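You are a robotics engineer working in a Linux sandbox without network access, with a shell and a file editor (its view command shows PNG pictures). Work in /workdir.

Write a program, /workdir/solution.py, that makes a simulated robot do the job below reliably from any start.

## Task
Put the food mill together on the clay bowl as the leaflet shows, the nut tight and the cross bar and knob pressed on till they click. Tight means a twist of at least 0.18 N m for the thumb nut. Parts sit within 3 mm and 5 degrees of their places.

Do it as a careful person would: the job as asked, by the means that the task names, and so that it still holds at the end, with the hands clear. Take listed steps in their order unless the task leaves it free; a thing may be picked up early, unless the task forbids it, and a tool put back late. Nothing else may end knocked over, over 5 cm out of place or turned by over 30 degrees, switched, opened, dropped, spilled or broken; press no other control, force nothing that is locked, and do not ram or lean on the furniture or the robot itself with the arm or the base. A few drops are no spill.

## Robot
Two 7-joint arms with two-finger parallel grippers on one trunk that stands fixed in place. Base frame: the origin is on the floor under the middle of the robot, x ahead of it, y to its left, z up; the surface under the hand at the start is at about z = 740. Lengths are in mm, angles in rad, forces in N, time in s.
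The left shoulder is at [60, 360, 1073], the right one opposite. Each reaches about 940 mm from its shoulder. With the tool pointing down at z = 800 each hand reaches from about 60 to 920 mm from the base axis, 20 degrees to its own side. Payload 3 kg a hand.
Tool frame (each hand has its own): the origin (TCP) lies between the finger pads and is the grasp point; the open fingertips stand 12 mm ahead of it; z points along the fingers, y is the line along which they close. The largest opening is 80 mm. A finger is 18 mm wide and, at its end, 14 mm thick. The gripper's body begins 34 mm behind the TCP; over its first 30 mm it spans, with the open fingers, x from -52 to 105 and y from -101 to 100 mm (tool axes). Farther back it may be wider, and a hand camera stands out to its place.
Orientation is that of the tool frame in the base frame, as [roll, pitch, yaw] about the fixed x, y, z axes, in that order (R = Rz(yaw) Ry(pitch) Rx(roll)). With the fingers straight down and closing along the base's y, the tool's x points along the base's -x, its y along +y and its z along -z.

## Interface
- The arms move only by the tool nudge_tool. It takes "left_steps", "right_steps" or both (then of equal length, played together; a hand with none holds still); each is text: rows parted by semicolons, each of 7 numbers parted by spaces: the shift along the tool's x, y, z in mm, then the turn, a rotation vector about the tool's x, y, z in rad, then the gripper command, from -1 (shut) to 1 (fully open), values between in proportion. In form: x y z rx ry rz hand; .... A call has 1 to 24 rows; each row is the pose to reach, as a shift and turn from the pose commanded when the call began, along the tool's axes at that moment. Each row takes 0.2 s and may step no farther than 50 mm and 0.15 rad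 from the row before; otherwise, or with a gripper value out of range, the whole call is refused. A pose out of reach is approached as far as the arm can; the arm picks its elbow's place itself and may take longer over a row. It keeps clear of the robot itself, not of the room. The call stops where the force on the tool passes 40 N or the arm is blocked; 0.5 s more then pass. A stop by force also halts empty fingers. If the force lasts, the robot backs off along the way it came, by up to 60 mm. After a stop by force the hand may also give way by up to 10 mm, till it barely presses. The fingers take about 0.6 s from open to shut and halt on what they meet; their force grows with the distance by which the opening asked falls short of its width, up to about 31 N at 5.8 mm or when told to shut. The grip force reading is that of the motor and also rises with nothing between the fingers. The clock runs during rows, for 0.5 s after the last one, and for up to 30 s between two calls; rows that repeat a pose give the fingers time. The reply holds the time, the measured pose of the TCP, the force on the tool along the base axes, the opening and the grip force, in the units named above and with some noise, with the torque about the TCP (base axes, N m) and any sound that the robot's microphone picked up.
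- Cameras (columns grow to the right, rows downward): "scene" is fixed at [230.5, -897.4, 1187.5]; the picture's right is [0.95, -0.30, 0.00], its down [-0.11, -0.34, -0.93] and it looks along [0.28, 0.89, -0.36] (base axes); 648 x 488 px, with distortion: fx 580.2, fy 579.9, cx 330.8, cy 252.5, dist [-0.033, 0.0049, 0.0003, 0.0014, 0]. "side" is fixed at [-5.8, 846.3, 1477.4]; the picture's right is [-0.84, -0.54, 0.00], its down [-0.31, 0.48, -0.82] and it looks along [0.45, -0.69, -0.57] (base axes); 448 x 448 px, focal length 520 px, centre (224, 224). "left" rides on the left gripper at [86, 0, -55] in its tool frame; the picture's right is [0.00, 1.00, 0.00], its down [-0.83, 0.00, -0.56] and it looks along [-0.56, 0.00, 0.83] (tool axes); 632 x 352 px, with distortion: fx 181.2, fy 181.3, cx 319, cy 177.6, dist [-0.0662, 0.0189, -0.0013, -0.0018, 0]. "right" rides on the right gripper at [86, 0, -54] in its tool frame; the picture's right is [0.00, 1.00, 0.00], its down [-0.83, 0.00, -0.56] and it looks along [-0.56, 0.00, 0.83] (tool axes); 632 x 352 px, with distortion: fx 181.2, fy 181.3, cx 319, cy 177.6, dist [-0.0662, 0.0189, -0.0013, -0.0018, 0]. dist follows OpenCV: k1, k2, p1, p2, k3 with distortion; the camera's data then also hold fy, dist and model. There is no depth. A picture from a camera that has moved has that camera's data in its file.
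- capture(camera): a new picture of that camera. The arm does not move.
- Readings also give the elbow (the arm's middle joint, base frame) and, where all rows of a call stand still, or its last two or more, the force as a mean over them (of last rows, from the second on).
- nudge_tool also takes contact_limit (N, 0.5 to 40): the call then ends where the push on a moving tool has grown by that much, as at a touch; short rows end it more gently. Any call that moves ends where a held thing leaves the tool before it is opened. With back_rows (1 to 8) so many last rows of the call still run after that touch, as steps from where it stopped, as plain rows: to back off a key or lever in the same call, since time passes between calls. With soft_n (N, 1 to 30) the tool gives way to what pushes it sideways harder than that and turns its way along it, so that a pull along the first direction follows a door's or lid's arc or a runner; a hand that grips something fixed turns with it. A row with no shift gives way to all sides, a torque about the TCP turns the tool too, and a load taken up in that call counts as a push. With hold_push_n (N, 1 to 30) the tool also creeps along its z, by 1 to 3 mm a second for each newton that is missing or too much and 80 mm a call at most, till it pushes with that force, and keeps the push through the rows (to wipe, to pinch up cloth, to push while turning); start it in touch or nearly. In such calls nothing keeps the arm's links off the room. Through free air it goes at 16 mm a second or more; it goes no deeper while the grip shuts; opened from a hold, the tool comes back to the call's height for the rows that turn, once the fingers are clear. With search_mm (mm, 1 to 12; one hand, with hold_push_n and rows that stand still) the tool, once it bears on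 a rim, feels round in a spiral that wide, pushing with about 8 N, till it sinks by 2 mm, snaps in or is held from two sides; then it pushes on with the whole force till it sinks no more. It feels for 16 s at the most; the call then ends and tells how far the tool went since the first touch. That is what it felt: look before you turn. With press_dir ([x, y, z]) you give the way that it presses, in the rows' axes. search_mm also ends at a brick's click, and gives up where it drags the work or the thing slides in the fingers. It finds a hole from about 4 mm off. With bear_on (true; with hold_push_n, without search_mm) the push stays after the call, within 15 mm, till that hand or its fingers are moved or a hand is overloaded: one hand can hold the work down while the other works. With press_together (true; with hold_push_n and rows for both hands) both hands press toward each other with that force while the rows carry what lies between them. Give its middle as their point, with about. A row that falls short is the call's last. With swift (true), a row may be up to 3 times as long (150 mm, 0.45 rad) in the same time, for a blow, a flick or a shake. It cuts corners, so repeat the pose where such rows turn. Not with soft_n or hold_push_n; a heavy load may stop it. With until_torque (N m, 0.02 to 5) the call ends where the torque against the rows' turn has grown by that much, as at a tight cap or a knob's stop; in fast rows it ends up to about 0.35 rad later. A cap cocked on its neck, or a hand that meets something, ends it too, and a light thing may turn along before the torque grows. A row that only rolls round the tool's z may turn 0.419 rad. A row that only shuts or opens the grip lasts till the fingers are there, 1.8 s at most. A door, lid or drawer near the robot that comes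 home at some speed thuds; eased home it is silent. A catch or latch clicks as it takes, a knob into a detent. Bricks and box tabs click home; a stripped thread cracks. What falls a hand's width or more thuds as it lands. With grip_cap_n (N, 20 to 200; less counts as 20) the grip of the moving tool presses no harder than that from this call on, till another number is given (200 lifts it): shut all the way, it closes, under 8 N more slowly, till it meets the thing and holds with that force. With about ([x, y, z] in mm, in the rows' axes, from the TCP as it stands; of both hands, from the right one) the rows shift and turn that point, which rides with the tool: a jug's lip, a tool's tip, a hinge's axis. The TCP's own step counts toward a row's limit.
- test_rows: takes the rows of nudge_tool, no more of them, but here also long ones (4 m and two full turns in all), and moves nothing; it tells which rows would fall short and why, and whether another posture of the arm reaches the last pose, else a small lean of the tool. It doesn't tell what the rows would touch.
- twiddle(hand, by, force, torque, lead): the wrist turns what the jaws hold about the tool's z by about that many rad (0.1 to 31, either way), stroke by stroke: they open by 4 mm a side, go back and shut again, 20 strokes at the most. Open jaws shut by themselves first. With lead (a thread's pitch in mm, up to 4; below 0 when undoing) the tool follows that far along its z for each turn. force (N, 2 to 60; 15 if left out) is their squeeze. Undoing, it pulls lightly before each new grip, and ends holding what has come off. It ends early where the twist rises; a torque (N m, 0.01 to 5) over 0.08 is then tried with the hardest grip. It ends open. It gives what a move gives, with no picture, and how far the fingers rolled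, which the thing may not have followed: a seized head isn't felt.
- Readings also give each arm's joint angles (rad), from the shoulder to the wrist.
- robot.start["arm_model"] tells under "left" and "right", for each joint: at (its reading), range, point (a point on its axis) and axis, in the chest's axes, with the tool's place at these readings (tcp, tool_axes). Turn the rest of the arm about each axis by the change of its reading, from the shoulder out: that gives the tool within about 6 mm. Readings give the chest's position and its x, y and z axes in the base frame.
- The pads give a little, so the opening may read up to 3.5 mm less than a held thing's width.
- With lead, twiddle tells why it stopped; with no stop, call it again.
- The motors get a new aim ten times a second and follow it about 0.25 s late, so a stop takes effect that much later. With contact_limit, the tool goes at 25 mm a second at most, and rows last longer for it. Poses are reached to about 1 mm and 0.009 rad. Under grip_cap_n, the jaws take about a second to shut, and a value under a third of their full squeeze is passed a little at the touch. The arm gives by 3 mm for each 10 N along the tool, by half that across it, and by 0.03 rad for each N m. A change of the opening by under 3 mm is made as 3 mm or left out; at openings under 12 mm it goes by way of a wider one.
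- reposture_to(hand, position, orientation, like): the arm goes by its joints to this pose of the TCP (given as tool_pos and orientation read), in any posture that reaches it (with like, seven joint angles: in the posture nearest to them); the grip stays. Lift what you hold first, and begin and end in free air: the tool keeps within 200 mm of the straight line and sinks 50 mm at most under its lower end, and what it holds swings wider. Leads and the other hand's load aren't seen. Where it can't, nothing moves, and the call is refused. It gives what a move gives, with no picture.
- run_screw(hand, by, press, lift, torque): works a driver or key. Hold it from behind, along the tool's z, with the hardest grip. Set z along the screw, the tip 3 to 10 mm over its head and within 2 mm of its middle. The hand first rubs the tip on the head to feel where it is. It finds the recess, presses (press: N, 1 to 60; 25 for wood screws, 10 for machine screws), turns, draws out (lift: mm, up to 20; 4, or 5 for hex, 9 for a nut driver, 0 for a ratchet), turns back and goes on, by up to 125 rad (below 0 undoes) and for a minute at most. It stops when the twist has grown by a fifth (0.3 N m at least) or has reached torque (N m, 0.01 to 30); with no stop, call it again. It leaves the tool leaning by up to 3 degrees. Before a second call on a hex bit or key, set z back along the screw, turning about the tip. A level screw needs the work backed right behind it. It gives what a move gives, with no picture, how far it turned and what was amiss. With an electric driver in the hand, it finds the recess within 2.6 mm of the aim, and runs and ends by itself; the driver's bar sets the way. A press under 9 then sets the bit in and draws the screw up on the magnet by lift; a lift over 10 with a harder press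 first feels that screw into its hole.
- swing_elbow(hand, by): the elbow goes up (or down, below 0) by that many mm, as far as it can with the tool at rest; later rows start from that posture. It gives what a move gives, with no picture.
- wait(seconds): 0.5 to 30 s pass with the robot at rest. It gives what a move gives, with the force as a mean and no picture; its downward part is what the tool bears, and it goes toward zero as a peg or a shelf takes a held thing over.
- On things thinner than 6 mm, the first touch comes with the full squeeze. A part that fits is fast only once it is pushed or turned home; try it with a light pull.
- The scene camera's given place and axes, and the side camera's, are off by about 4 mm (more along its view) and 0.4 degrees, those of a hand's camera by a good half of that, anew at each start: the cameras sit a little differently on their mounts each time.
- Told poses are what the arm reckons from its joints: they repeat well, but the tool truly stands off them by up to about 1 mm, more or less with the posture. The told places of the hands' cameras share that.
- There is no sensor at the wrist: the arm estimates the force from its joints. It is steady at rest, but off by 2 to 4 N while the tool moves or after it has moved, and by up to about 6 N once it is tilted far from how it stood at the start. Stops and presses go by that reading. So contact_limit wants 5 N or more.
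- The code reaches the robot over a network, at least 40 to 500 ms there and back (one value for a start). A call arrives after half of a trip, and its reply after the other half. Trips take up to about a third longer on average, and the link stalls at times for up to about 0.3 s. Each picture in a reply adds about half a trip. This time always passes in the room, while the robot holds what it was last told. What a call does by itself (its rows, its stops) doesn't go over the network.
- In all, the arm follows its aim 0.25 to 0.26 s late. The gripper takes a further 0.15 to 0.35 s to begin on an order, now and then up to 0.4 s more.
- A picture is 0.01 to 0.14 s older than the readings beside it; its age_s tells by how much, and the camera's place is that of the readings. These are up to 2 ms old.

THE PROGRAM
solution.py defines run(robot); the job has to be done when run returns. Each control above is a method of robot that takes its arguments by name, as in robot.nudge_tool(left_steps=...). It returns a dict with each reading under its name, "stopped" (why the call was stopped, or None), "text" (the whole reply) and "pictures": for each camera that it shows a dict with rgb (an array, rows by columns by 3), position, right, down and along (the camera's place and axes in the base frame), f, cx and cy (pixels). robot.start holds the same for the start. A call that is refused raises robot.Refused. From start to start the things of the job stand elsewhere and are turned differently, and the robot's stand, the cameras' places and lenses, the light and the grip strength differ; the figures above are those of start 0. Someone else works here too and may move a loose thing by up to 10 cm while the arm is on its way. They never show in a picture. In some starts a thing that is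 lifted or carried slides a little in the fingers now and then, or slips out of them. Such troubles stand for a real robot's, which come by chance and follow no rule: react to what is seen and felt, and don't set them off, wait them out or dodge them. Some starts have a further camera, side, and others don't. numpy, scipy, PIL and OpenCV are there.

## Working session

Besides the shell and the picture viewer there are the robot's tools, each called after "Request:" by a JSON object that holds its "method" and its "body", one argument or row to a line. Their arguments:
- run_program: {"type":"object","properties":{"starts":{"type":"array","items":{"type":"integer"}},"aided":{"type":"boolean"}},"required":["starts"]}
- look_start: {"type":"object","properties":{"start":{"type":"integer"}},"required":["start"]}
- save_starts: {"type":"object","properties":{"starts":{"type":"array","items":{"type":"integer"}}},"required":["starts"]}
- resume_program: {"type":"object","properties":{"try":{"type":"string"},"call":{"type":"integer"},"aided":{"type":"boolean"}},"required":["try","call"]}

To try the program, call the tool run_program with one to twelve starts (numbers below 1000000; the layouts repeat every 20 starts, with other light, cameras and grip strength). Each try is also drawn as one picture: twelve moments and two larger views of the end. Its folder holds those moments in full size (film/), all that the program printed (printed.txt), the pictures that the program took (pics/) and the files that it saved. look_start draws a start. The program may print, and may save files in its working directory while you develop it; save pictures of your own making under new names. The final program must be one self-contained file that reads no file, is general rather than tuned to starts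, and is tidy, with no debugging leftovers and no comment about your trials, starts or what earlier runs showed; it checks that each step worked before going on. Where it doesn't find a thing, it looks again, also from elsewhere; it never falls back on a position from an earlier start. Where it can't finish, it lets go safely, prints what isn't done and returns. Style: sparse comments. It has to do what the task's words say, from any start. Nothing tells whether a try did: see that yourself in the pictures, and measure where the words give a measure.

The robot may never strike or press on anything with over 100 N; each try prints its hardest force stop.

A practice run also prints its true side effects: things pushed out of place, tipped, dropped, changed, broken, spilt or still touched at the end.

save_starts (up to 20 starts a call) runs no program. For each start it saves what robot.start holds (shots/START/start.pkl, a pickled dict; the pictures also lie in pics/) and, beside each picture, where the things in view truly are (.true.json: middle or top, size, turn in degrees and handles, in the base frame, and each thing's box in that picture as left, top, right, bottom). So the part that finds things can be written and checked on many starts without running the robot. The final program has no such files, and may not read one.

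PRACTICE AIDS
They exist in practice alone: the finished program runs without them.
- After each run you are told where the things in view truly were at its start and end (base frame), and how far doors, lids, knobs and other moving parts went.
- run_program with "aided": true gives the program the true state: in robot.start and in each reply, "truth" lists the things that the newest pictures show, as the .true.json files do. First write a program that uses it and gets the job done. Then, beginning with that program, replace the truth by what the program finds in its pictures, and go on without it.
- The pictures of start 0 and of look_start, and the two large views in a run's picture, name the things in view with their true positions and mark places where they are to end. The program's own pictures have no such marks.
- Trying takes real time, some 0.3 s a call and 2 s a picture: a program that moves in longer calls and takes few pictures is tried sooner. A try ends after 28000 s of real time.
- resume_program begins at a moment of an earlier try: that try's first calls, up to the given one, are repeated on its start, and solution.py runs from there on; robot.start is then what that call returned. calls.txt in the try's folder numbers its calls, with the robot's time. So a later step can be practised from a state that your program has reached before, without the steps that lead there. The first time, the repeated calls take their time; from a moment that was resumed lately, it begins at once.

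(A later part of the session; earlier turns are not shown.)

```bash
cd /workdir && cat src/h_job.py
```

```text
# ---------------------------------------------------------------- the job

Option = collections.namedtuple("Option", "cost arm tool grip goal")
SURVEY = ((380, 110, 0), (680, 130, 0), (760, 430, 0), (600, 470, -1.2))
SECOND_SURVEY = ((450, 0, 0.6), (620, 20, -0.6), (700, 290, 0.6), (420, 330, -0.7))
TAPS = [r * level(2 * math.pi * k / count) for r, count in ((0, 1), (1.2, 6), (0, 1), (2.3, 8)) for k in range(count)]


class Job:
    def __init__(self, robot):
        readings = dict(robot.start)
        self.arms = [Arm(robot, name, readings) for name in ("left", "right")]
        self.scene = Scene()
        self.tried, self.regrips, self.centred = [], collections.Counter(), False

    # ---- getting about

    def fits_through(self, arm, tool, cloud, margin):
        gaps = list(clearance(arm, tool, arm.gap, cloud))
        if arm.load:
            bulk, pose = arm.load.kind.bulk, tool @ arm.held
            gaps += [box_gap(pose.inv(cloud), bulk.min(0), bulk.max(0)), pose(bulk)[:, 2].min() - TABLE]
        return min(gaps) > margin

    def obstacles(self, arm, near=None):
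        return self.scene.cloud(near, [arm.load.kind] if arm.load else [])

    def travel(self, arm, goal, pause=0):
        """Goes over whatever lies between, and carries no higher than it has to."""
        if not arm.load:
            arm.lift_elbow()
        start, cloud, pace = arm.aim, self.obstacles(arm), 24.0 if arm.load else 40.0
        far = norm((goal.p - start.p)[:2]) > 110 or start.apart(goal)[1] > 0.5
        floor = min(start.p[2], goal.p[2])
        if far and arm.load:
            hang = start.p[2] - (start @ arm.held)(arm.load.kind.bulk)[:, 2].min()
            floor = max(floor, self.scene.loose_top(arm.load.kind) + 12 + hang)
        elif far:
            floor = max(floor, TABLE + 125 if LEAFLET in self.scene.poses else 1075)
        path, needs = [start] + arm.swing(start, goal.at_height(start.p[2]), pace), []
        for pose in path:
            near = cloud[np.linalg.norm(cloud[:, :2] - pose.p[:2], axis=1) < 420]
            z = max(floor, near[:, 2].max(initial=0) + 120)
            while z > floor and self.fits_through(arm, pose.at_height(max(z - 12, floor)), near, 20 if far else 9):
                z = max(z - 12, floor)
            needs.append(min(z, 1120))
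        needs[0], needs[-1] = max(needs[0], start.p[2] * (not far)), max(needs[-1], goal.p[2])
        heights = [min(max(needs[:k + 2]), max(needs[max(k - 1, 0):])) for k in range(len(path))]
        stations = [start] + [pose.at_height(z) for pose, z in zip(path, heights)] + [goal]
        arm.follow([pose for a, b in zip(stations, stations[1:]) if max(a.apart(b)) > 1e-3
                    for pose in straight(a, b, pace + 1)] + [goal] * pause or [goal])

    def park(self, arm):
        try:
            if not arm.parked:
                self.travel(arm, arm.rest)
        except OutOfReach:
            arm.unwind(arm.aim.at_height(arm.rest.p[2]))
            self.travel(arm, arm.rest)

    def make_way(self, arm):
        for other in self.arms:
            if other is not arm:
                self.park(other)

    def look_from(self, arm, tool, offsets):
        """Views from beside and above the tool pose, each drawn in and raised as far as it takes."""
        self.make_way(arm)
        views, cloud = [], self.obstacles(arm, tool.p)
        for aside, above in offsets:
            pose = tool.moved(aside * unit(tool.R[:, 1] * (1, 1, 0)) + above * UP)
            for _ in range(20):
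                if arm.skeleton(pose)[2] < 0 and norm((pose.p - arm.shoulder)[:2]) > 500:
                    pose = pose.moved(8 * unit((arm.shoulder - pose.p) * (1, 1, 0)))
            while pose.p[2] < 1100 and not self.fits_through(arm, pose, cloud, 12):
                pose = pose.raised(10)
            with contextlib.suppress(OutOfReach):
                self.travel(arm, pose, pause=2)
            views.append(arm.look())
        return views

    def survey(self, stations=SURVEY):
        views = []
        for arm in self.arms:
            self.make_way(arm)
            arm.opening, shots = WIDE, []
            for x, y, yaw in stations:
                with contextlib.suppress(OutOfReach):
                    self.travel(arm, hand_pose((x, y * arm.side, 1075), yaw * arm.side, -0.17), pause=2)
                shots.append(arm.shot())
            self.park(arm)
            shots.append(arm.shot())
            if arm.mount is MOUNT:
                arm.calibrate(shots)
            views += [arm.view(*shot) for shot in shots]
        self.scene.survey(views)

    def look_closer(self, arm, kind, guess):
        self.scene.poses[kind] = guess
        above = hand_pose((*guess(kind.middle)[:2], TABLE), heading(guess.p - arm.shoulder), -0.17)
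        if not self.scene.spot(kind, self.look_from(arm, above, ((-90, 190), (90, 190), (0, 150)))):
            del self.scene.poses[kind]

    def require(self, *kinds):
        """Looks for things whose place isn't known: all over the table, and closely where they seem to be."""
        surveys = [SURVEY, SECOND_SURVEY]
        while missing := next((kind for kind in kinds if kind not in self.scene.poses), None):
            if hunch := self.scene.hunches.pop(missing, None):
                self.look_closer(self.nearest_arm(hunch.p), missing, hunch)
            elif surveys:
                self.survey(surveys.pop(0))
            else:
                raise Trouble(f"the {missing.name} was not found")

    # ---- planning

    def takings(self, part, start, poses=None):
        """Ways to grip the part where it lies, the easiest first."""
        kind, options = part.kind, []
        cloud = self.scene.cloud(start.p, poses={**(poses or {}), kind: start})
        grips = [grip for grip in part.grips if grip.takes == kind.posture(start)]
        for arm, pose, grip in itertools.product(self.arms, twins(kind, start), grips):
            tool = pose @ grip.pose
            cost = grip.bother + strain(arm, tool, grip.opening, cloud)
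            if cost < math.inf:
                cost += 1.5 * sum(np.all(np.less(tool.apart(other), (30, 0.4))) for other in self.tried)
                options.append(Option(cost, arm, tool, grip, None))
        return sorted(options, key=first)

    def placings(self, part, takings, goals, poses=None):
        """Those of the takings that can bring the part to one of the goals, the easiest first."""
        if not goals:
            return takings
        takings = [taking for taking in takings if taking.grip.leaves == part.kind.posture(goals[0])
                   and (taking.grip.final or on_table(goals[0]))]
        cloud, costs, options = self.scene.cloud(goals[0].p, [part.kind], poses), {}, []

        def rated(arm, grip, goal):
            tool = (part.release(grip, goal) @ grip.pose).raised(3)
            key = (arm.name, grip.opening, *np.round([*tool.p, *30 * tool.R.ravel()]))
            if key not in costs:
                costs[key] = strain(arm, tool, grip.opening, cloud)
            return costs[key], goal

        for taking in takings:
            cost, goal = min((rated(taking.arm, taking.grip, goal) for goal in goals), key=first)
            if cost < math.inf:
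                options.append(taking._replace(cost=taking.cost + cost, goal=goal))
        return sorted(options, key=first)

    def free_places(self, kind, posture, near):
        """For a few spots of bare table, the poses in which the thing has room there. Handy spots come first."""
        scene, hull = self.scene, cv2.convexHull(np.float32(self.scene.table))
        cloud = np.vstack([scene.cloud(without=[kind])] + [seat(HOPPER.bulk) for seat in scene.seats(PARTS[HOPPER])])[::3]
        tree, rest = KDTree(cloud[:, :2]), kind.rests[posture]
        outline, rated, chosen = rest(kind.bulk[::3]), [], []
        for spot in itertools.product(range(300, 900, 35), range(-560, 561, 35)):
            room = (np.linalg.norm(cloud[:, :2] - spot, axis=1) - 0.7 * np.minimum(cloud[:, 2] - TABLE, 100)).min()
            reach = max(norm(arm.shoulder[:2] - spot) for arm in self.arms)
            if room > 25 and cv2.pointPolygonTest(hull, spot, True) > 70:
                rated.append((max(reach - 700, 0) - min(room, 110) + 0.1 * norm(near[:2] - spot), spot))
        for _, spot in sorted(rated):
            if len(chosen) < 6 and all(math.dist(spot, other) > 100 for other in chosen):
                spins = [upright((*spot, 0), yaw) for yaw in round_yaws()]
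                places = [spin @ rest for spin in spins if tree.query(spin(outline)[:, :2])[0].min() > 20]
                if places:
                    chosen.append(spot)
                    yield places

    def first_in_reach(self, part, options):
        for option in sorted(options, key=first)[:60:3]:
            _, arm, tool, grip, goal = option
            self.make_way(arm)
            end = tool if goal is None else part.release(grip, goal) @ grip.pose
            over_tool, over_end = backed(tool, 45).raised(65), backed(end, 45).raised(35)
            if arm.reaches(over_tool, tool, over_tool, over_end, end):
                return option
        return None

    def relays(self, part, takings, posture):
        """Ways to put the part on the table in that posture, at places from which there is a way on."""
        kind, relays = part.kind, []
        for places in self.free_places(kind, posture, self.scene.poses[kind].p):
            for goals in [places] if kind.turns == ROUND and posture == STANDING else [[place] for place in places[::2]]:
                if there := self.placings(part, takings, goals)[:6]:
                    stood = [upright((*there[0].goal.p[:2], TABLE), yaw) for yaw in round_yaws()]
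                    onward = self.placings(part, self.takings(part, there[0].goal),
                                           self.scene.seats(part) if posture == STANDING else stood)
                    relays += [option._replace(cost=option.cost + best.cost) for option in there for best in onward[:1]]
            if len(relays) > 10:
                break
        note("relays", kind, posture, [(round(o[0], 1), o[1].name) for o in sorted(relays, key=first)[:2]])  # dev
        return relays

    def plan(self, part):
        """A way straight to the part's seat, else to a better place or posture on the table."""
        takings, seats = self.takings(part, self.scene.poses[part.kind]), self.scene.seats(part)
        direct = self.placings(part, takings, seats) if seats else []
        note("options", part.kind, len(takings), [(round(o[0], 1), o[1].name) for o in direct[:2]])  # dev
        choice = self.first_in_reach(part, [option for option in direct if option.cost < 8])
        for posture in sorted({taking.grip.leaves for taking in takings}):
            choice = choice or self.first_in_reach(part, direct + self.relays(part, takings, posture))
        if not choice:
            raise Trouble(f"there is no way to take the {part.kind.name}")
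        return choice

    def teams(self, shaft, towards, cloud):
        """The arms that could hold the crank and turn the nut, the easiest pair first."""
        fork, wrench = holding_poses(shaft, towards)
        teams = []
        for holder, turner in itertools.permutations(self.arms):
            cost = strain(holder, fork, 30, cloud) + strain(holder, backed(fork, 50), 30, cloud)
            cost += max(strain(turner, wrench.moved(spin=k * STROKE * UP), 36, cloud) for k in (-1, 1))
            cost += abs(wrap(heading(holder.shoulder - shaft) - towards)) ** 2
            cost += 4 * max(0, math.cos(heading(turner.shoulder - shaft) - towards))
            if cost < math.inf:
                teams.append((cost, holder, turner))
        return sorted(teams, key=first)

    def choose_hopper_yaw(self):
        """The crank has to point at an arm that can hold it, and the handle must not bar the way to the parts."""
        scene, rated = self.scene, []
        seat, takings = (scene.poses[BOWL] @ PARTS[HOPPER].seat).p, self.takings(PARTS[HOPPER], scene.poses[HOPPER])
        for yaw in round_yaws():
            mill = {HOPPER: upright(seat, yaw)}
            teams = self.teams(seat + 6 * UP, yaw, scene.cloud(seat, [k for k in PARTS if k is not HOPPER], mill))
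            if not teams:
                continue
            cost, bulk = teams[0][0], mill[HOPPER](HOPPER.bulk[::4])
            for kind in (k for k in PARTS if k is not HOPPER and k in scene.poses):
                points = scene.poses[kind](kind.bulk[::4])
                apart = np.linalg.norm(points[:, None, :2] - bulk[:, :2], axis=2).min()
                if apart < 130:
                    taking = self.takings(PARTS[kind], scene.poses[kind], mill)
                    cost += min(taking[0].cost if taking else 20, 20) - 1.5 + 30 * (apart < 8)
            placing = self.placings(PARTS[HOPPER], takings, list(mill.values()))
            rated.append((cost + min(placing[0].cost if placing else 8, 8), yaw, teams[0][1]))
        note("yaws", [(round(c, 1), round(math.degrees(y))) for c, y, _ in sorted(rated, key=first)[:4]])  # dev
        for _, yaw, holder in sorted(rated, key=first):
            fork = holding_poses(seat + 6 * UP, yaw)[0]
            if holder.reaches(backed(fork, 50).raised(60), backed(fork, 50), fork):
                return yaw
        raise Trouble("no arm could hold the crank")

    def barred_part(self):
        """A part that a hand can take now, but hardly when its turn comes and the mill stands in the way."""
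        scene = self.scene
        mill = {BOWL: upright(scene.poses[BOWL].p, scene.hopper_yaw)}
        for kind, part in PARTS.items():
            start = scene.poses.get(kind)
            if start:
                now, later = (np.mean(([o.cost for o in self.takings(part, start, poses)] + [20] * 5)[:5])
                              for poses in ({}, mill))
                if later > max(now + 2, 7):
                    return part
            mill[kind] = mill[part.base] @ part.seat
        return None

    # ---- taking and placing

    def approach(self, part):
        """Brings a hand over the part, and tells how to take it from where it lies now."""
        kind, scene = part.kind, self.scene
        for _ in range(5):
            self.require(BOWL, kind)
            option = self.plan(part)
            arm, expected = option.arm, scene.poses[kind]
            arm.opening = option.grip.opening
            self.tried.append(option.tool)
            if not any(scene.spot(kind, self.look_from(arm, option.tool, offsets))
                       for offsets in (((-35, 85), (35, 85), (0, 45)), ((40, 170), (-40, 150)))):
                del scene.poses[kind]
                continue
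            seen = alike(kind, scene.poses[kind], expected)
            tool = seen @ expected.inv @ option.tool
            shift, angle = seen.apart(expected)
            if shift < 15 and angle < 0.25 and strain(arm, tool, arm.opening, scene.cloud(tool.p)) < math.inf:
< truncated lines 280-298 >
...ud = pose(arm.load.kind.bulk[::2]), self.obstacles(arm, start.p)
        cloud = cloud[cloud[:, 2] > load[:, 2].min() + 3]
        tree = KDTree(cloud)

        def room(shift):
            steps = [shift / 2 + 8 * UP] + [shift + z * UP for z in range(16, 150, 8)]
            gaps = [min(tree.query(load + step, distance_upper_bound=8)[0].min() - 4,
                        *clearance(arm, start.moved(step), arm.gap, cloud)) for step in steps]
            return min(*gaps, 3) - 0.02 * norm(shift)

        if on_table(pose) and room(0 * UP) < 0.5:
            shift = max((way * level(a) for way in (0, 15, 30, 50, 75) for a in round_yaws()[::2]), key=room)
            note("lift", arm.load.kind, shift, room(0 * UP), room(shift))  # dev
            arm.move(start.moved(shift + 16 * UP), 5)
        arm.move(arm.aim.raised(25), 6)

    def check_load(self, arm, views):
        """Measures how the part sits in the fingers, and tells whether it sits well."""
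        if arm.load.kind is SPRING:
            return True
        support, held = measure_hold(arm.load.kind, arm.held, views)
        if support > 0.33:
            arm.held = held
        return support > 0.33 and held.apart(arm.grip.pose.inv)[1] < 0.13

    def let_go(self, arm, pose):
        self.scene.poses[arm.load.kind] = pose
        arm.jaws(arm.grip.opening)
        arm.move(backed(arm.aim, 45), 12)

    def set_down(self, arm, goal):
        pose = arm.load.release(arm.grip, goal)
        self.check_load(arm, self.look_from(arm, pose @ arm.held.inv, ((0, 35),)))
        tool = pose @ arm.held.inv
        arm.move(tool.raised(16), 10)
        arm.feel(tool.raised(-4), -UP, 1.8, 6)
        self.let_go(arm, goal)

    def line_up(self, arm, goal):
        """Measures the held part and its seat, and brings the one over the other."""
        part, kind, scene = arm.load, arm.load.kind, self.scene
        top = scene.cloud(without=set(THINGS) - {BOWL, *scene.mill})[:, 2].max()
        hover, side = max(part.lead, top - goal.p[2]) + 18, np.sign(arm.held.p[1])
        asides = (0, 65 * side, 130 * side) if kind is HOPPER else (-32, 32, 0)
        views = self.look_from(arm, goal @ arm.held.inv, [(aside, hover + 8 * (aside != 0)) for aside in asides])
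        if not self.check_load(arm, views) and self.regrips[kind] < 2:
            self.regrips[kind] += 1
            raise Trouble(f"the {kind.name} has shifted in the fingers")
        views = [view.without((view.tool @ arm.held)(kind.bulk)) for view in views]
        if kind is not HOPPER:
            scene.spot_mill(views)
        elif not scene.spot(BOWL, views):
            raise Trouble("the bowl is not where it was")
        if PADDLE in scene.mill:
            scene.refine(CRANK if kind is KNOB else PADDLE, views)
        seat = scene.seat_like(part, goal)
        tool = seat @ arm.held.inv
        note("seat", kind, seat, tool)  # dev
        self.travel(arm, tool.raised(hover))
        arm.settle(tool.raised(max(part.lead, arm.grip.drop) + 4), 12)
        return seat

    def lower(self, arm, seat):
        """Lowers the part, tapping round where it is blocked. Tells whether it has gone in."""
        part, tool = arm.load, seat @ arm.held.inv
        end = arm.grip.drop or -1.5
        for count, tap in enumerate(TAPS[:part.taps]):
            aim = tool.moved(tap, 0.013 * (0, 1, -1)[count % 3] * UP)
            if count:
                arm.follow([arm.aim.raised(3), aim.at_height(arm.aim.p[2] + 3)])
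            short = end + arm.feel(aim.raised(end), -UP, 1.8, 9 if part.clicks else 6)
            note("down", part.kind, tap, short)  # dev
            if short < max(part.leeway, end + 4):
                return True
        arm.move(arm.aim.at_height(tool.p[2] + part.lead + 18), 5)
        return False

    def press_home(self, arm):
        kind, limits = arm.load.kind, [14, 18, 22, 26, 30]
        while "snap" not in arm.heard and "click" not in arm.heard:
            if not limits:
                if kind is BAR:
                    self.turn_over(arm)
                raise Trouble(f"the {kind.name} did not click")
            limit = limits.pop(0)
            arm.feel(arm.aim.raised(-6 - 0.35 * limit), -UP, 1.2, limit)
            note("press", limit, arm.heard, arm.pose)  # dev
        self.scene.fast.add(kind)

    def insert(self, arm, goal):
        part, arm.heard = arm.load, ""
        for _ in range(2):
            seat = self.line_up(arm, goal)
            if self.lower(arm, seat):
                break
        else:
            raise Trouble(f"the {part.kind.name} does not go on")
        if part.clicks:
            self.press_home(arm)
        self.let_go(arm, seat)

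    def bring(self, part):
        """Takes the part to its seat, or to a better place on the table."""
        _, arm, tool, grip, goal = self.approach(part)
        self.grasp(part.kind, arm, tool, grip)
        arm.load = part
        self.lift(arm)
        if on_table(goal):
            self.set_down(arm, goal)
        else:
            self.insert(arm, goal)

    def nearest_arm(self, point):
        return min(self.arms, key=lambda arm: (arm.parked, norm(arm.shoulder - point)))

    def confirm(self, part):
        """Looks whether the part sits in its place. If it doesn't, it counts as a loose thing again."""
        scene, kind = self.scene, part.kind
        middle = scene.poses[kind](kind.middle)
        arm = self.nearest_arm(middle)
        for offsets in (((35, 85), (-35, 85)), ((75, 75), (-75, 75), (0, 55))):
            sits = scene.inspect(part, self.look_from(arm, Pose(middle, arm.aim.R), offsets))
            if sits:
                break
        if kind in scene.fast and sits is False:
            raise Trouble(f"the {kind.name} is fast but sits askew")
        scene.mill = [other for other in scene.mill if other is not kind]
        if kind in scene.fast or (sits and not part.clicks):
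            scene.mill = [*(scene.mill or [BOWL]), kind]
        elif sits is None:
            del scene.poses[kind]
        return kind in scene.mill

    def mount(self, part):
        scene, kind = self.scene, part.kind
        for _ in range(7):
            if not (kind in scene.poses and scene.over_bowl(scene.poses[kind]) and self.confirm(part)):
                self.bring(part)
            elif kind is NUT and kind not in scene.fast:
                self.tighten()
            else:
                return
        raise Trouble(f"the {kind.name} does not stay in its place")

    # ---- the nut

    def fork_crank(self, shaft, towards):
        """One hand takes the crank's pin between its fingers and swings it over the bar. Tells both hands' roles."""
        fork, _ = holding_poses(shaft, self.scene.poses[CRANK].yaw)
        for _, holder, turner in self.teams(shaft, towards, self.scene.cloud(shaft)):
            self.make_way(holder)
            if holder.reaches(backed(fork, 50).raised(60), backed(fork, 50), fork):
                break
        else:
            raise Trouble("no arm can hold the crank")
        holder.opening = 30
        self.travel(holder, backed(fork, 50))
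        holder.settle(backed(fork, 30))
        if holder.feel(fork, fork.R[:, 2], 4, 8) > 4:
            raise Trouble("something is in the way to the crank's pin")
        holder.jaws(13)
        holder.move(holding_poses(shaft, towards)[0], 4)
        self.scene.poses[CRANK] = upright(self.scene.poses[CRANK].p, towards)
        return holder, turner

    def tighten(self):
        scene = self.scene
        shaft, towards = scene.poses[PADDLE].p, scene.poses[HOPPER].yaw + 0.03
        holder, turner = self.fork_crank(shaft, towards)
        wrench = holding_poses(shaft, towards)[1]
        turner.opening = 36
        self.travel(turner, wrench.raised(60))
        turner.settle(wrench.raised(25))
        if turner.feel(wrench, -UP, 4, 8) > 3:
            raise Trouble("something is in the way to the nut")
        screwing = Screwing(holder, turner, wrench, level(towards))
        screwing.run_down()
        screwing.square_crank()
        screwing.pull_tight()
        scene.fast.add(NUT)
        self.clear_hands()

    # ---- taking up play

    def centre(self, part, riders, offsets, off_centre, enough):
        """Slides the part, and the riders with it, to the middle of what bears them. Tells whether they got there."""
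        scene, kind = self.scene, part.kind
        for _ in range(5):
            option = self.first_in_reach(part, self.takings(part, scene.poses[kind]))
            if option is None:
                break
            _, arm, tool, grip, _ = option
            arm.opening = grip.opening
            views = self.look_from(arm, Pose(scene.poses[kind](kind.middle), tool.R), offsets)
            scene.spot_mill(views)
            off = off_centre(views)
            note("off", kind, off)  # dev
            if norm(off) < enough:
                return True
            self.grasp(kind, arm, scene.poses[kind] @ grip.pose, grip, squeeze=20)
            arm.move(arm.aim.moved(off + 0.4 * unit(off)), 5)
            scene.poses.update({rider: scene.poses[rider].moved(off) for rider in riders})
            arm.jaws(grip.opening)
            arm.move(backed(arm.aim, 45), 12)
        return False

    def centre_paddle(self):
        """The sieve has play in the hopper, and the cross bar goes on best over a shaft that stands in the middle."""
        self.centre(PARTS[PADDLE], (SIEVE, PADDLE), ((40, 80), (-40, 80), (0, 70)), self.scene.paddle_off_centre, 1.0)

    def centre_mill(self):
        if not self.centre(MILL_BY_BAR, PARTS, ((-110, 76), (110, 76), (0, 76)), self.scene.mill_off_centre, 1.2):
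            raise Trouble("the mill can't be set in the middle of the bowl")
        self.centred = True

    # ---- when things go wrong

    def look_for_lost(self, arm):
        """Looks where the part has come down. Over the bowl it may have fallen into its place."""
        scene, part, pose = self.scene, arm.lost, arm.pose @ arm.held
        note("SLIP", part.kind, pose)  # dev
        arm.lost, arm.opening = None, arm.grip.opening
        over_seat = scene.over_bowl(pose) and scene.seats(part)
        scene.poses[part.kind] = scene.seat_like(part, pose) if over_seat else upright((*pose.p[:2], TABLE), pose.yaw)
        arm.move(arm.aim.raised(40), 12)
        if not over_seat:
            self.look_closer(arm, part.kind, scene.poses[part.kind])

    def turn_over(self, giver):
        """The cross bar looks the same from both sides but clicks only one way up. The other hand takes its underside."""
        part, taker = giver.load, next(arm for arm in self.arms if arm is not giver)
        giver.move(giver.aim.raised(part.lead + 20), 8)
        self.travel(giver, hand_pose((500, 0, 1050), -giver.side * math.pi / 2, math.pi / 2))
        flipped = giver.pose @ giver.held @ Pose(2 * part.kind.middle * UP, turn([math.pi, 0, 0]))
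        grip = min((grip for grip in part.grips if norm(flipped(grip.pose.p) - giver.pose.p) > 45),
                   key=lambda grip: grip.bother - 10 * (flipped @ grip.pose).R[2, 0])
        taker.opening = grip.opening
        self.travel(taker, backed(flipped @ grip.pose, 90))
        taker.move(backed(flipped @ grip.pose, 45))
        self.grasp(part.kind, taker, flipped @ grip.pose, grip)
        giver.jaws(giver.grip.opening)
        taker.load = part
        giver.move(backed(giver.aim, 90), 15)

    def put_aside(self, arm):
        part, grip = arm.load, arm.grip
        arm.move(arm.aim.raised(part.lead + 20), 8)
        for places in self.free_places(part.kind, grip.leaves, arm.aim.p):
            cloud = self.scene.cloud(places[0].p, [part.kind])
            cost, goal = min(((strain(arm, (part.release(grip, goal) @ grip.pose).raised(3), grip.opening, cloud), goal)
                              for goal in places), key=first)
            if cost < math.inf:
                self.set_down(arm, goal)
                return
        raise Trouble(f"there is no room to put the {part.kind.name} down")

    def clear_hands(self):
        """Puts down what the hands carry, and takes them away, the more upright one first."""
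        for arm in sorted(self.arms, key=lambda arm: arm.aim.R[2, 2]):
            if arm.load:
                self.put_aside(arm)
            elif not arm.parked and arm.aim.p[2] < TABLE + 200:
                arm.jaws(max(arm.opening, min(arm.gap + 14, WIDE), 30))
                with contextlib.suppress(OutOfReach):
                    arm.move(backed(arm.aim, 50), 10)
            self.park(arm)

    def persist(self, step, *arguments):
        """Tries the step again after a trouble, unless the same one keeps coming up."""
        troubles = collections.Counter()
        while True:
            try:
                if lost := [arm for arm in self.arms if arm.lost]:
                    self.look_for_lost(lost[0])
                elif troubles:
                    self.clear_hands()
                    if sum(troubles.values()) > 1:
                        self.survey()
                return step(*arguments)
            except Trouble as trouble:
                note("TROUBLE", str(trouble))  # dev
                troubles[str(trouble)] += 1
                if troubles[str(trouble)] > (6 if isinstance(trouble, Slip) else 3) or sum(troubles.values()) > 12:
                    raise
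                print(f"Trying again: {trouble}.")

    def give_up(self):
        with contextlib.suppress(Trouble):
            self.clear_hands()
        for arm in self.arms:
            with contextlib.suppress(Trouble):
                if arm.load:
                    arm.feel(arm.aim.at_height(TABLE), -UP, 5, 7)
                    self.let_go(arm, arm.pose @ arm.held)
                self.park(arm)

    # ---- the whole

    def prepare(self):
        self.require(BOWL, HOPPER)
        for _ in range(3):
            self.scene.hopper_yaw = self.choose_hopper_yaw()
            if (part := self.barred_part()) is None:
                return
            self.bring(part)

    def assemble(self):
        self.persist(self.prepare)
        for part in PARTS.values():
            self.persist(self.mount, part)
            if part.kind is PADDLE:
                self.persist(self.centre_paddle)
        self.persist(self.centre_mill)
        self.persist(self.clear_hands)

    def left_to_do(self):
        steps = [f"fit the {kind.name}" for kind in PARTS if kind not in self.scene.mill]
        steps += ["tighten the nut"] * (NUT not in self.scene.fast) + ["centre the mill"] * (not self.centred)
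        return steps + [f"take the {arm.name} hand away" for arm in self.arms if not arm.parked]


def run(robot):
    job = Job(robot)
    try:
        job.assemble()
    except Trouble as trouble:
        job.give_up()
        print(f"Stopped because {trouble}. Not done: {', '.join(job.left_to_do()) or 'nothing'}.")
    else:
        print("The food mill stands assembled on the bowl.")
```

```bash
cd /workdir && sed -n 276,302p src/h_job.py; cat src/a_geom.py src/b_shape.py
```

```text
            seen = alike(kind, scene.poses[kind], expected)
            tool = seen @ expected.inv @ option.tool
            shift, angle = seen.apart(expected)
            if shift < 15 and angle < 0.25 and strain(arm, tool, arm.opening, scene.cloud(tool.p)) < math.inf:
                return option._replace(tool=tool)
        raise Trouble(f"the {kind.name} is not where a hand can take it")

    def grasp(self, kind, arm, tool, grip, squeeze=200):
        if norm(arm.aim.p - backed(tool, 45).p) > 10:
            self.travel(arm, backed(tool, 45))
        arm.settle(backed(tool, 30))
        note("grasp", kind, tool)  # dev
        if arm.feel(tool, tool.R[:, 2], 3.5, 7) > 3:
            raise Trouble(f"something is in the way to the {kind.name}")
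        arm.grip, arm.held = grip, Pose(arm.pose.inv(tool.p) * (1, 0, 1)) @ grip.pose.inv
        arm.jaws(SHUT, grip_cap_n=squeeze)
        if not max(grip.width - 4, 1.5) < arm.gap < grip.width + 3:
            raise Trouble(f"the fingers missed the {kind.name}")

    def lift(self, arm):
        """Lifts the load. From under something that hangs over it, it is drawn out sideways first."""
        start, pose = arm.aim, arm.aim @ arm.held
        load, cloud = pose(arm.load.kind.bulk[::2]), self.obstacles(arm, start.p)
        cloud = cloud[cloud[:, 2] > load[:, 2].min() + 3]
        tree = KDTree(cloud)

        def room(shift):
"""Assembles the food mill on the clay bowl. Lengths in mm, angles in rad, forces in N."""
import collections
import contextlib
import copy
import functools
import itertools
import math
import operator

import cv2
import numpy as np
from scipy import ndimage
from scipy.spatial import KDTree
from scipy.spatial.transform import Rotation

UP = np.array([0.0, 0.0, 1.0])
TABLE = 740.0
first = operator.itemgetter(0)


# ---------------------------------------------------------------- geometry

def vec(*values):
    return np.array(values, float)


def unit(v):
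    return v / np.maximum(np.linalg.norm(v, axis=-1, keepdims=True), 1e-9)


def norm(v):
    return float(np.linalg.norm(v))


def wrap(angle, period=2 * math.pi):
    return (angle + period / 2) % period - period / 2


def heading(v):
    return math.atan2(v[1], v[0])


def level(angle):
    return vec(math.cos(angle), math.sin(angle), 0)


def turn(rotvec):
    return cv2.Rodrigues(np.asarray(rotvec, float))[0]


def rotvec(matrix):
    return Rotation.from_matrix(matrix).as_rotvec()


class Pose:
    def __init__(self, p=(0, 0, 0), R=np.eye(3)):
        self.p, self.R = np.array(p, float), np.array(R, float)

    def __matmul__(self, other):
        return Pose(self(other.p), self.R @ other.R)

    def __call__(self, points):
        return np.asarray(points, float) @ self.R.T + self.p

    @property
    def inv(self):
        return Pose(-self.R.T @ self.p, self.R.T)

    @property
    def yaw(self):
        return math.atan2(self.R[1, 0] - self.R[0, 1], self.R[0, 0] + self.R[1, 1])

    @property
    def tilt(self):
        return math.acos(np.clip(self.R[2, 2], -1, 1))

    def moved(self, shift=(0, 0, 0), spin=(0, 0, 0)):
        return Pose(self.p + shift, turn(spin) @ self.R)

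    def raised(self, dz):
        return self.moved(dz * UP)

    def at_height(self, z):
        return self.raised(z - self.p[2])

    def apart(self, other):
        return norm(self.p - other.p), norm(rotvec(self.R @ other.R.T))


def upright(p, yaw=0.0):
    return Pose(p, turn(yaw * UP))


def hand_pose(p, yaw, pitch=0.0, roll=0.0):
    """Fingers down, the camera looking along yaw; pitch swings the fingers on that way, roll to its left."""
    return Pose(p, turn(yaw * UP) @ turn([0, -pitch, 0]) @ turn([roll, 0, 0]) @ np.diag([-1.0, 1, -1]))


# ---------------------------------------------------------------- edge models

class Shape:
    """The edges of a part in its own frame: z up its axis, the origin in its underside."""

    def __init__(self):
        self.points, self.tangents, self.facing, self.averted = np.zeros((4, 0, 3))
        self.bands = np.zeros((0, 5))
        self.discs = np.zeros((0, 4))
        self.plates = []
        self.wells = []

    def curve(self, points, tangents, facing=0.0, averted=0.0):
        """An edge that shows where one face looks at the eye and the other away from it."""
        self.points = np.vstack([self.points, points])
        self.tangents = np.vstack([self.tangents, unit(tangents)])
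        self.facing = np.vstack([self.facing, facing * np.ones_like(points)])
        self.averted = np.vstack([self.averted, averted * np.ones_like(points)])
        return self

    def line(self, a, b, facing=(0, 0, 0), step=1.5):
        a, b = vec(*a), vec(*b)
        n = max(1, round((norm(b - a) - 1) / step))
        share = (np.arange(n)[:, None] + 1) / (n + 1)
        return self.curve(a + share * (b - a), np.tile(b - a, (n, 1)), vec(*facing))

    def ring(self, r, z, at=(0, 0), faces=(), span=(0, 2 * math.pi), rise=0.0):
        n = max(4, int(np.clip(4 * round(r), 20, 140) * (span[1] - span[0]) / 2 / math.pi))
        share = (np.arange(n) + 0.5) / n
        a = span[0] + share * (span[1] - span[0])
        radial = np.c_[np.cos(a), np.sin(a), np.zeros(n)]
        along = np.cross(UP, radial) * r * (span[1] - span[0]) + rise * UP
        normals = [out * radial + up * UP for out, up in faces]
        return self.curve(vec(*at, z) + r * radial + np.outer(share * rise, UP), along, *normals)

    def lathe(self, profile, at=(0, 0), solid=True, step=1.5):
        for (r0, z0), (r1, z1) in zip(profile, profile[1:]):
            if z1 > z0:
                n = max(1, round((z1 - z0) / step))
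                share = (np.arange(n) + 0.5) / n
                rows = np.c_[np.tile(at, (n, 1)), r0 + share * (r1 - r0), z0 + share * (z1 - z0)]
                self.bands = np.vstack([self.bands, np.c_[rows, np.full(n, (r1 - r0) / (z1 - z0))]])
                if solid:
                    self.discs = np.vstack([self.discs, rows, [*at, r0, z0], [*at, r1, z1]])
        return self

    def rounded(self, profile):
        """A turned body of which nothing but the outline shows."""
        faces = [(0, -1)] + [(z1 - z0, r0 - r1) for (r0, z0), (r1, z1) in zip(profile, profile[1:])] + [(0, 1)]
        for (r, z), below, above in zip(profile, faces, faces[1:]):
            if below[0] * above[1] > below[1] * above[0]:
                self.ring(r, z, faces=(below, above)).ring(r, z, faces=(above, below))
        return self.lathe(profile)

    def outline(self, corners, z, step=1.5):
        for a, b in zip(corners, corners[1:] + corners[:1]):
            self.line((*a, z), (*b, z), step=step)
        return self

    def plate(self, corners, z0, z1, step=1.5):
        """A convex plate; its corners run anticlockwise."""
        self.outline(corners, z1, step)
        for a, b in zip(corners, corners[1:] + corners[:1]):
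            self.line((*a, z0), (*b, z0), unit(vec(b[1] - a[1], a[0] - b[0], 0)), step)
        self.plates.append((np.array(corners, float), z1))
        return self

    def hides(self, points, eye):
        rays = eye - points
        rise = np.where(np.abs(rays[:, 2]) < 1e-3, 1e-3, rays[:, 2])

        def crossing(z):
            share = (z - points[:, 2, None]) / rise[:, None]
            between = (share * np.abs(rise[:, None]) > 0.4) & (share < 1)
            return points[:, None, :2] + share[..., None] * rays[:, None, :2], between

        xy, between = crossing(self.discs[:, 3])
        hidden = (between & (((xy - self.discs[:, :2]) ** 2).sum(2) < (self.discs[:, 2] - 0.25) ** 2)).any(1)
        for corners, z in self.plates:
            xy, between = crossing(z)
            side, off = unit(np.roll(corners, -1, 0) - corners), xy - corners
            hidden |= between[:, 0] & (side[:, 0] * off[..., 1] - side[:, 1] * off[..., 0] > -0.3).all(1)
        for r_in, r_out, z in self.wells:
            xy, between = crossing(z)
            inside = np.hypot(points[:, 0], points[:, 1]) < r_in
            reach = np.linalg.norm(xy[:, 0], axis=1)
            hidden |= between[:, 0] & np.where(inside, reach > r_in - 1, reach < r_out + 1)
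        return hidden

    def edges(self, eye):
        """Points and tangents of all edges as seen from the eye, and which of them show."""
        at, r, z, slope = self.bands[:, :2], *self.bands[:, 2:].T
        to_eye = eye[:2] - at
        cosine = (r + slope * (eye[2] - z)) / np.maximum(np.linalg.norm(to_eye, axis=1), 1e-6)
        points, tangents = [self.points], [self.tangents]
        shown = [(((eye - self.points) * self.facing).sum(1) >= 0) & (((eye - self.points) * self.averted).sum(1) <= 0)]
        for side in (-1, 1):
            a = np.arctan2(to_eye[:, 1], to_eye[:, 0]) + side * np.arccos(np.clip(cosine, -1, 1))
            points.append(np.c_[at[:, 0] + r * np.cos(a), at[:, 1] + r * np.sin(a), z])
            tangents.append(unit(np.cross(np.c_[np.cos(a), np.sin(a), -slope], eye - points[-1])))
            shown.append(np.abs(cosine) < 0.98)
        points = np.vstack(points)
        return points, np.vstack(tangents), np.hstack(shown) & ~self.hides(points, eye)


def box(x0, x1, y0, y1):
    return [(x0, y0), (x1, y0), (x1, y1), (x0, y1)]


def slab(x0, x1, y0, y1, z, step=5):
    """Points on a level rectangle."""
    xs, ys = (np.linspace(a, b, math.ceil((b - a) / step) + 1) for a, b in ((x0, x1), (y0, y1)))
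    return np.array(list(itertools.product(xs, ys, [z])))


def turned(profile, at=(0, 0), step=5):
    """Points on a turned surface."""
    line = np.vstack([np.linspace(a, b, math.ceil(math.dist(a, b) / step) + 1) for a, b in zip(profile, profile[1:])])
    return np.array([vec(*at, z) + r * level(a) for r, z in line
                     for a in np.linspace(0, 2 * math.pi, math.ceil(7 * r / step) + 2)[1:]])
```

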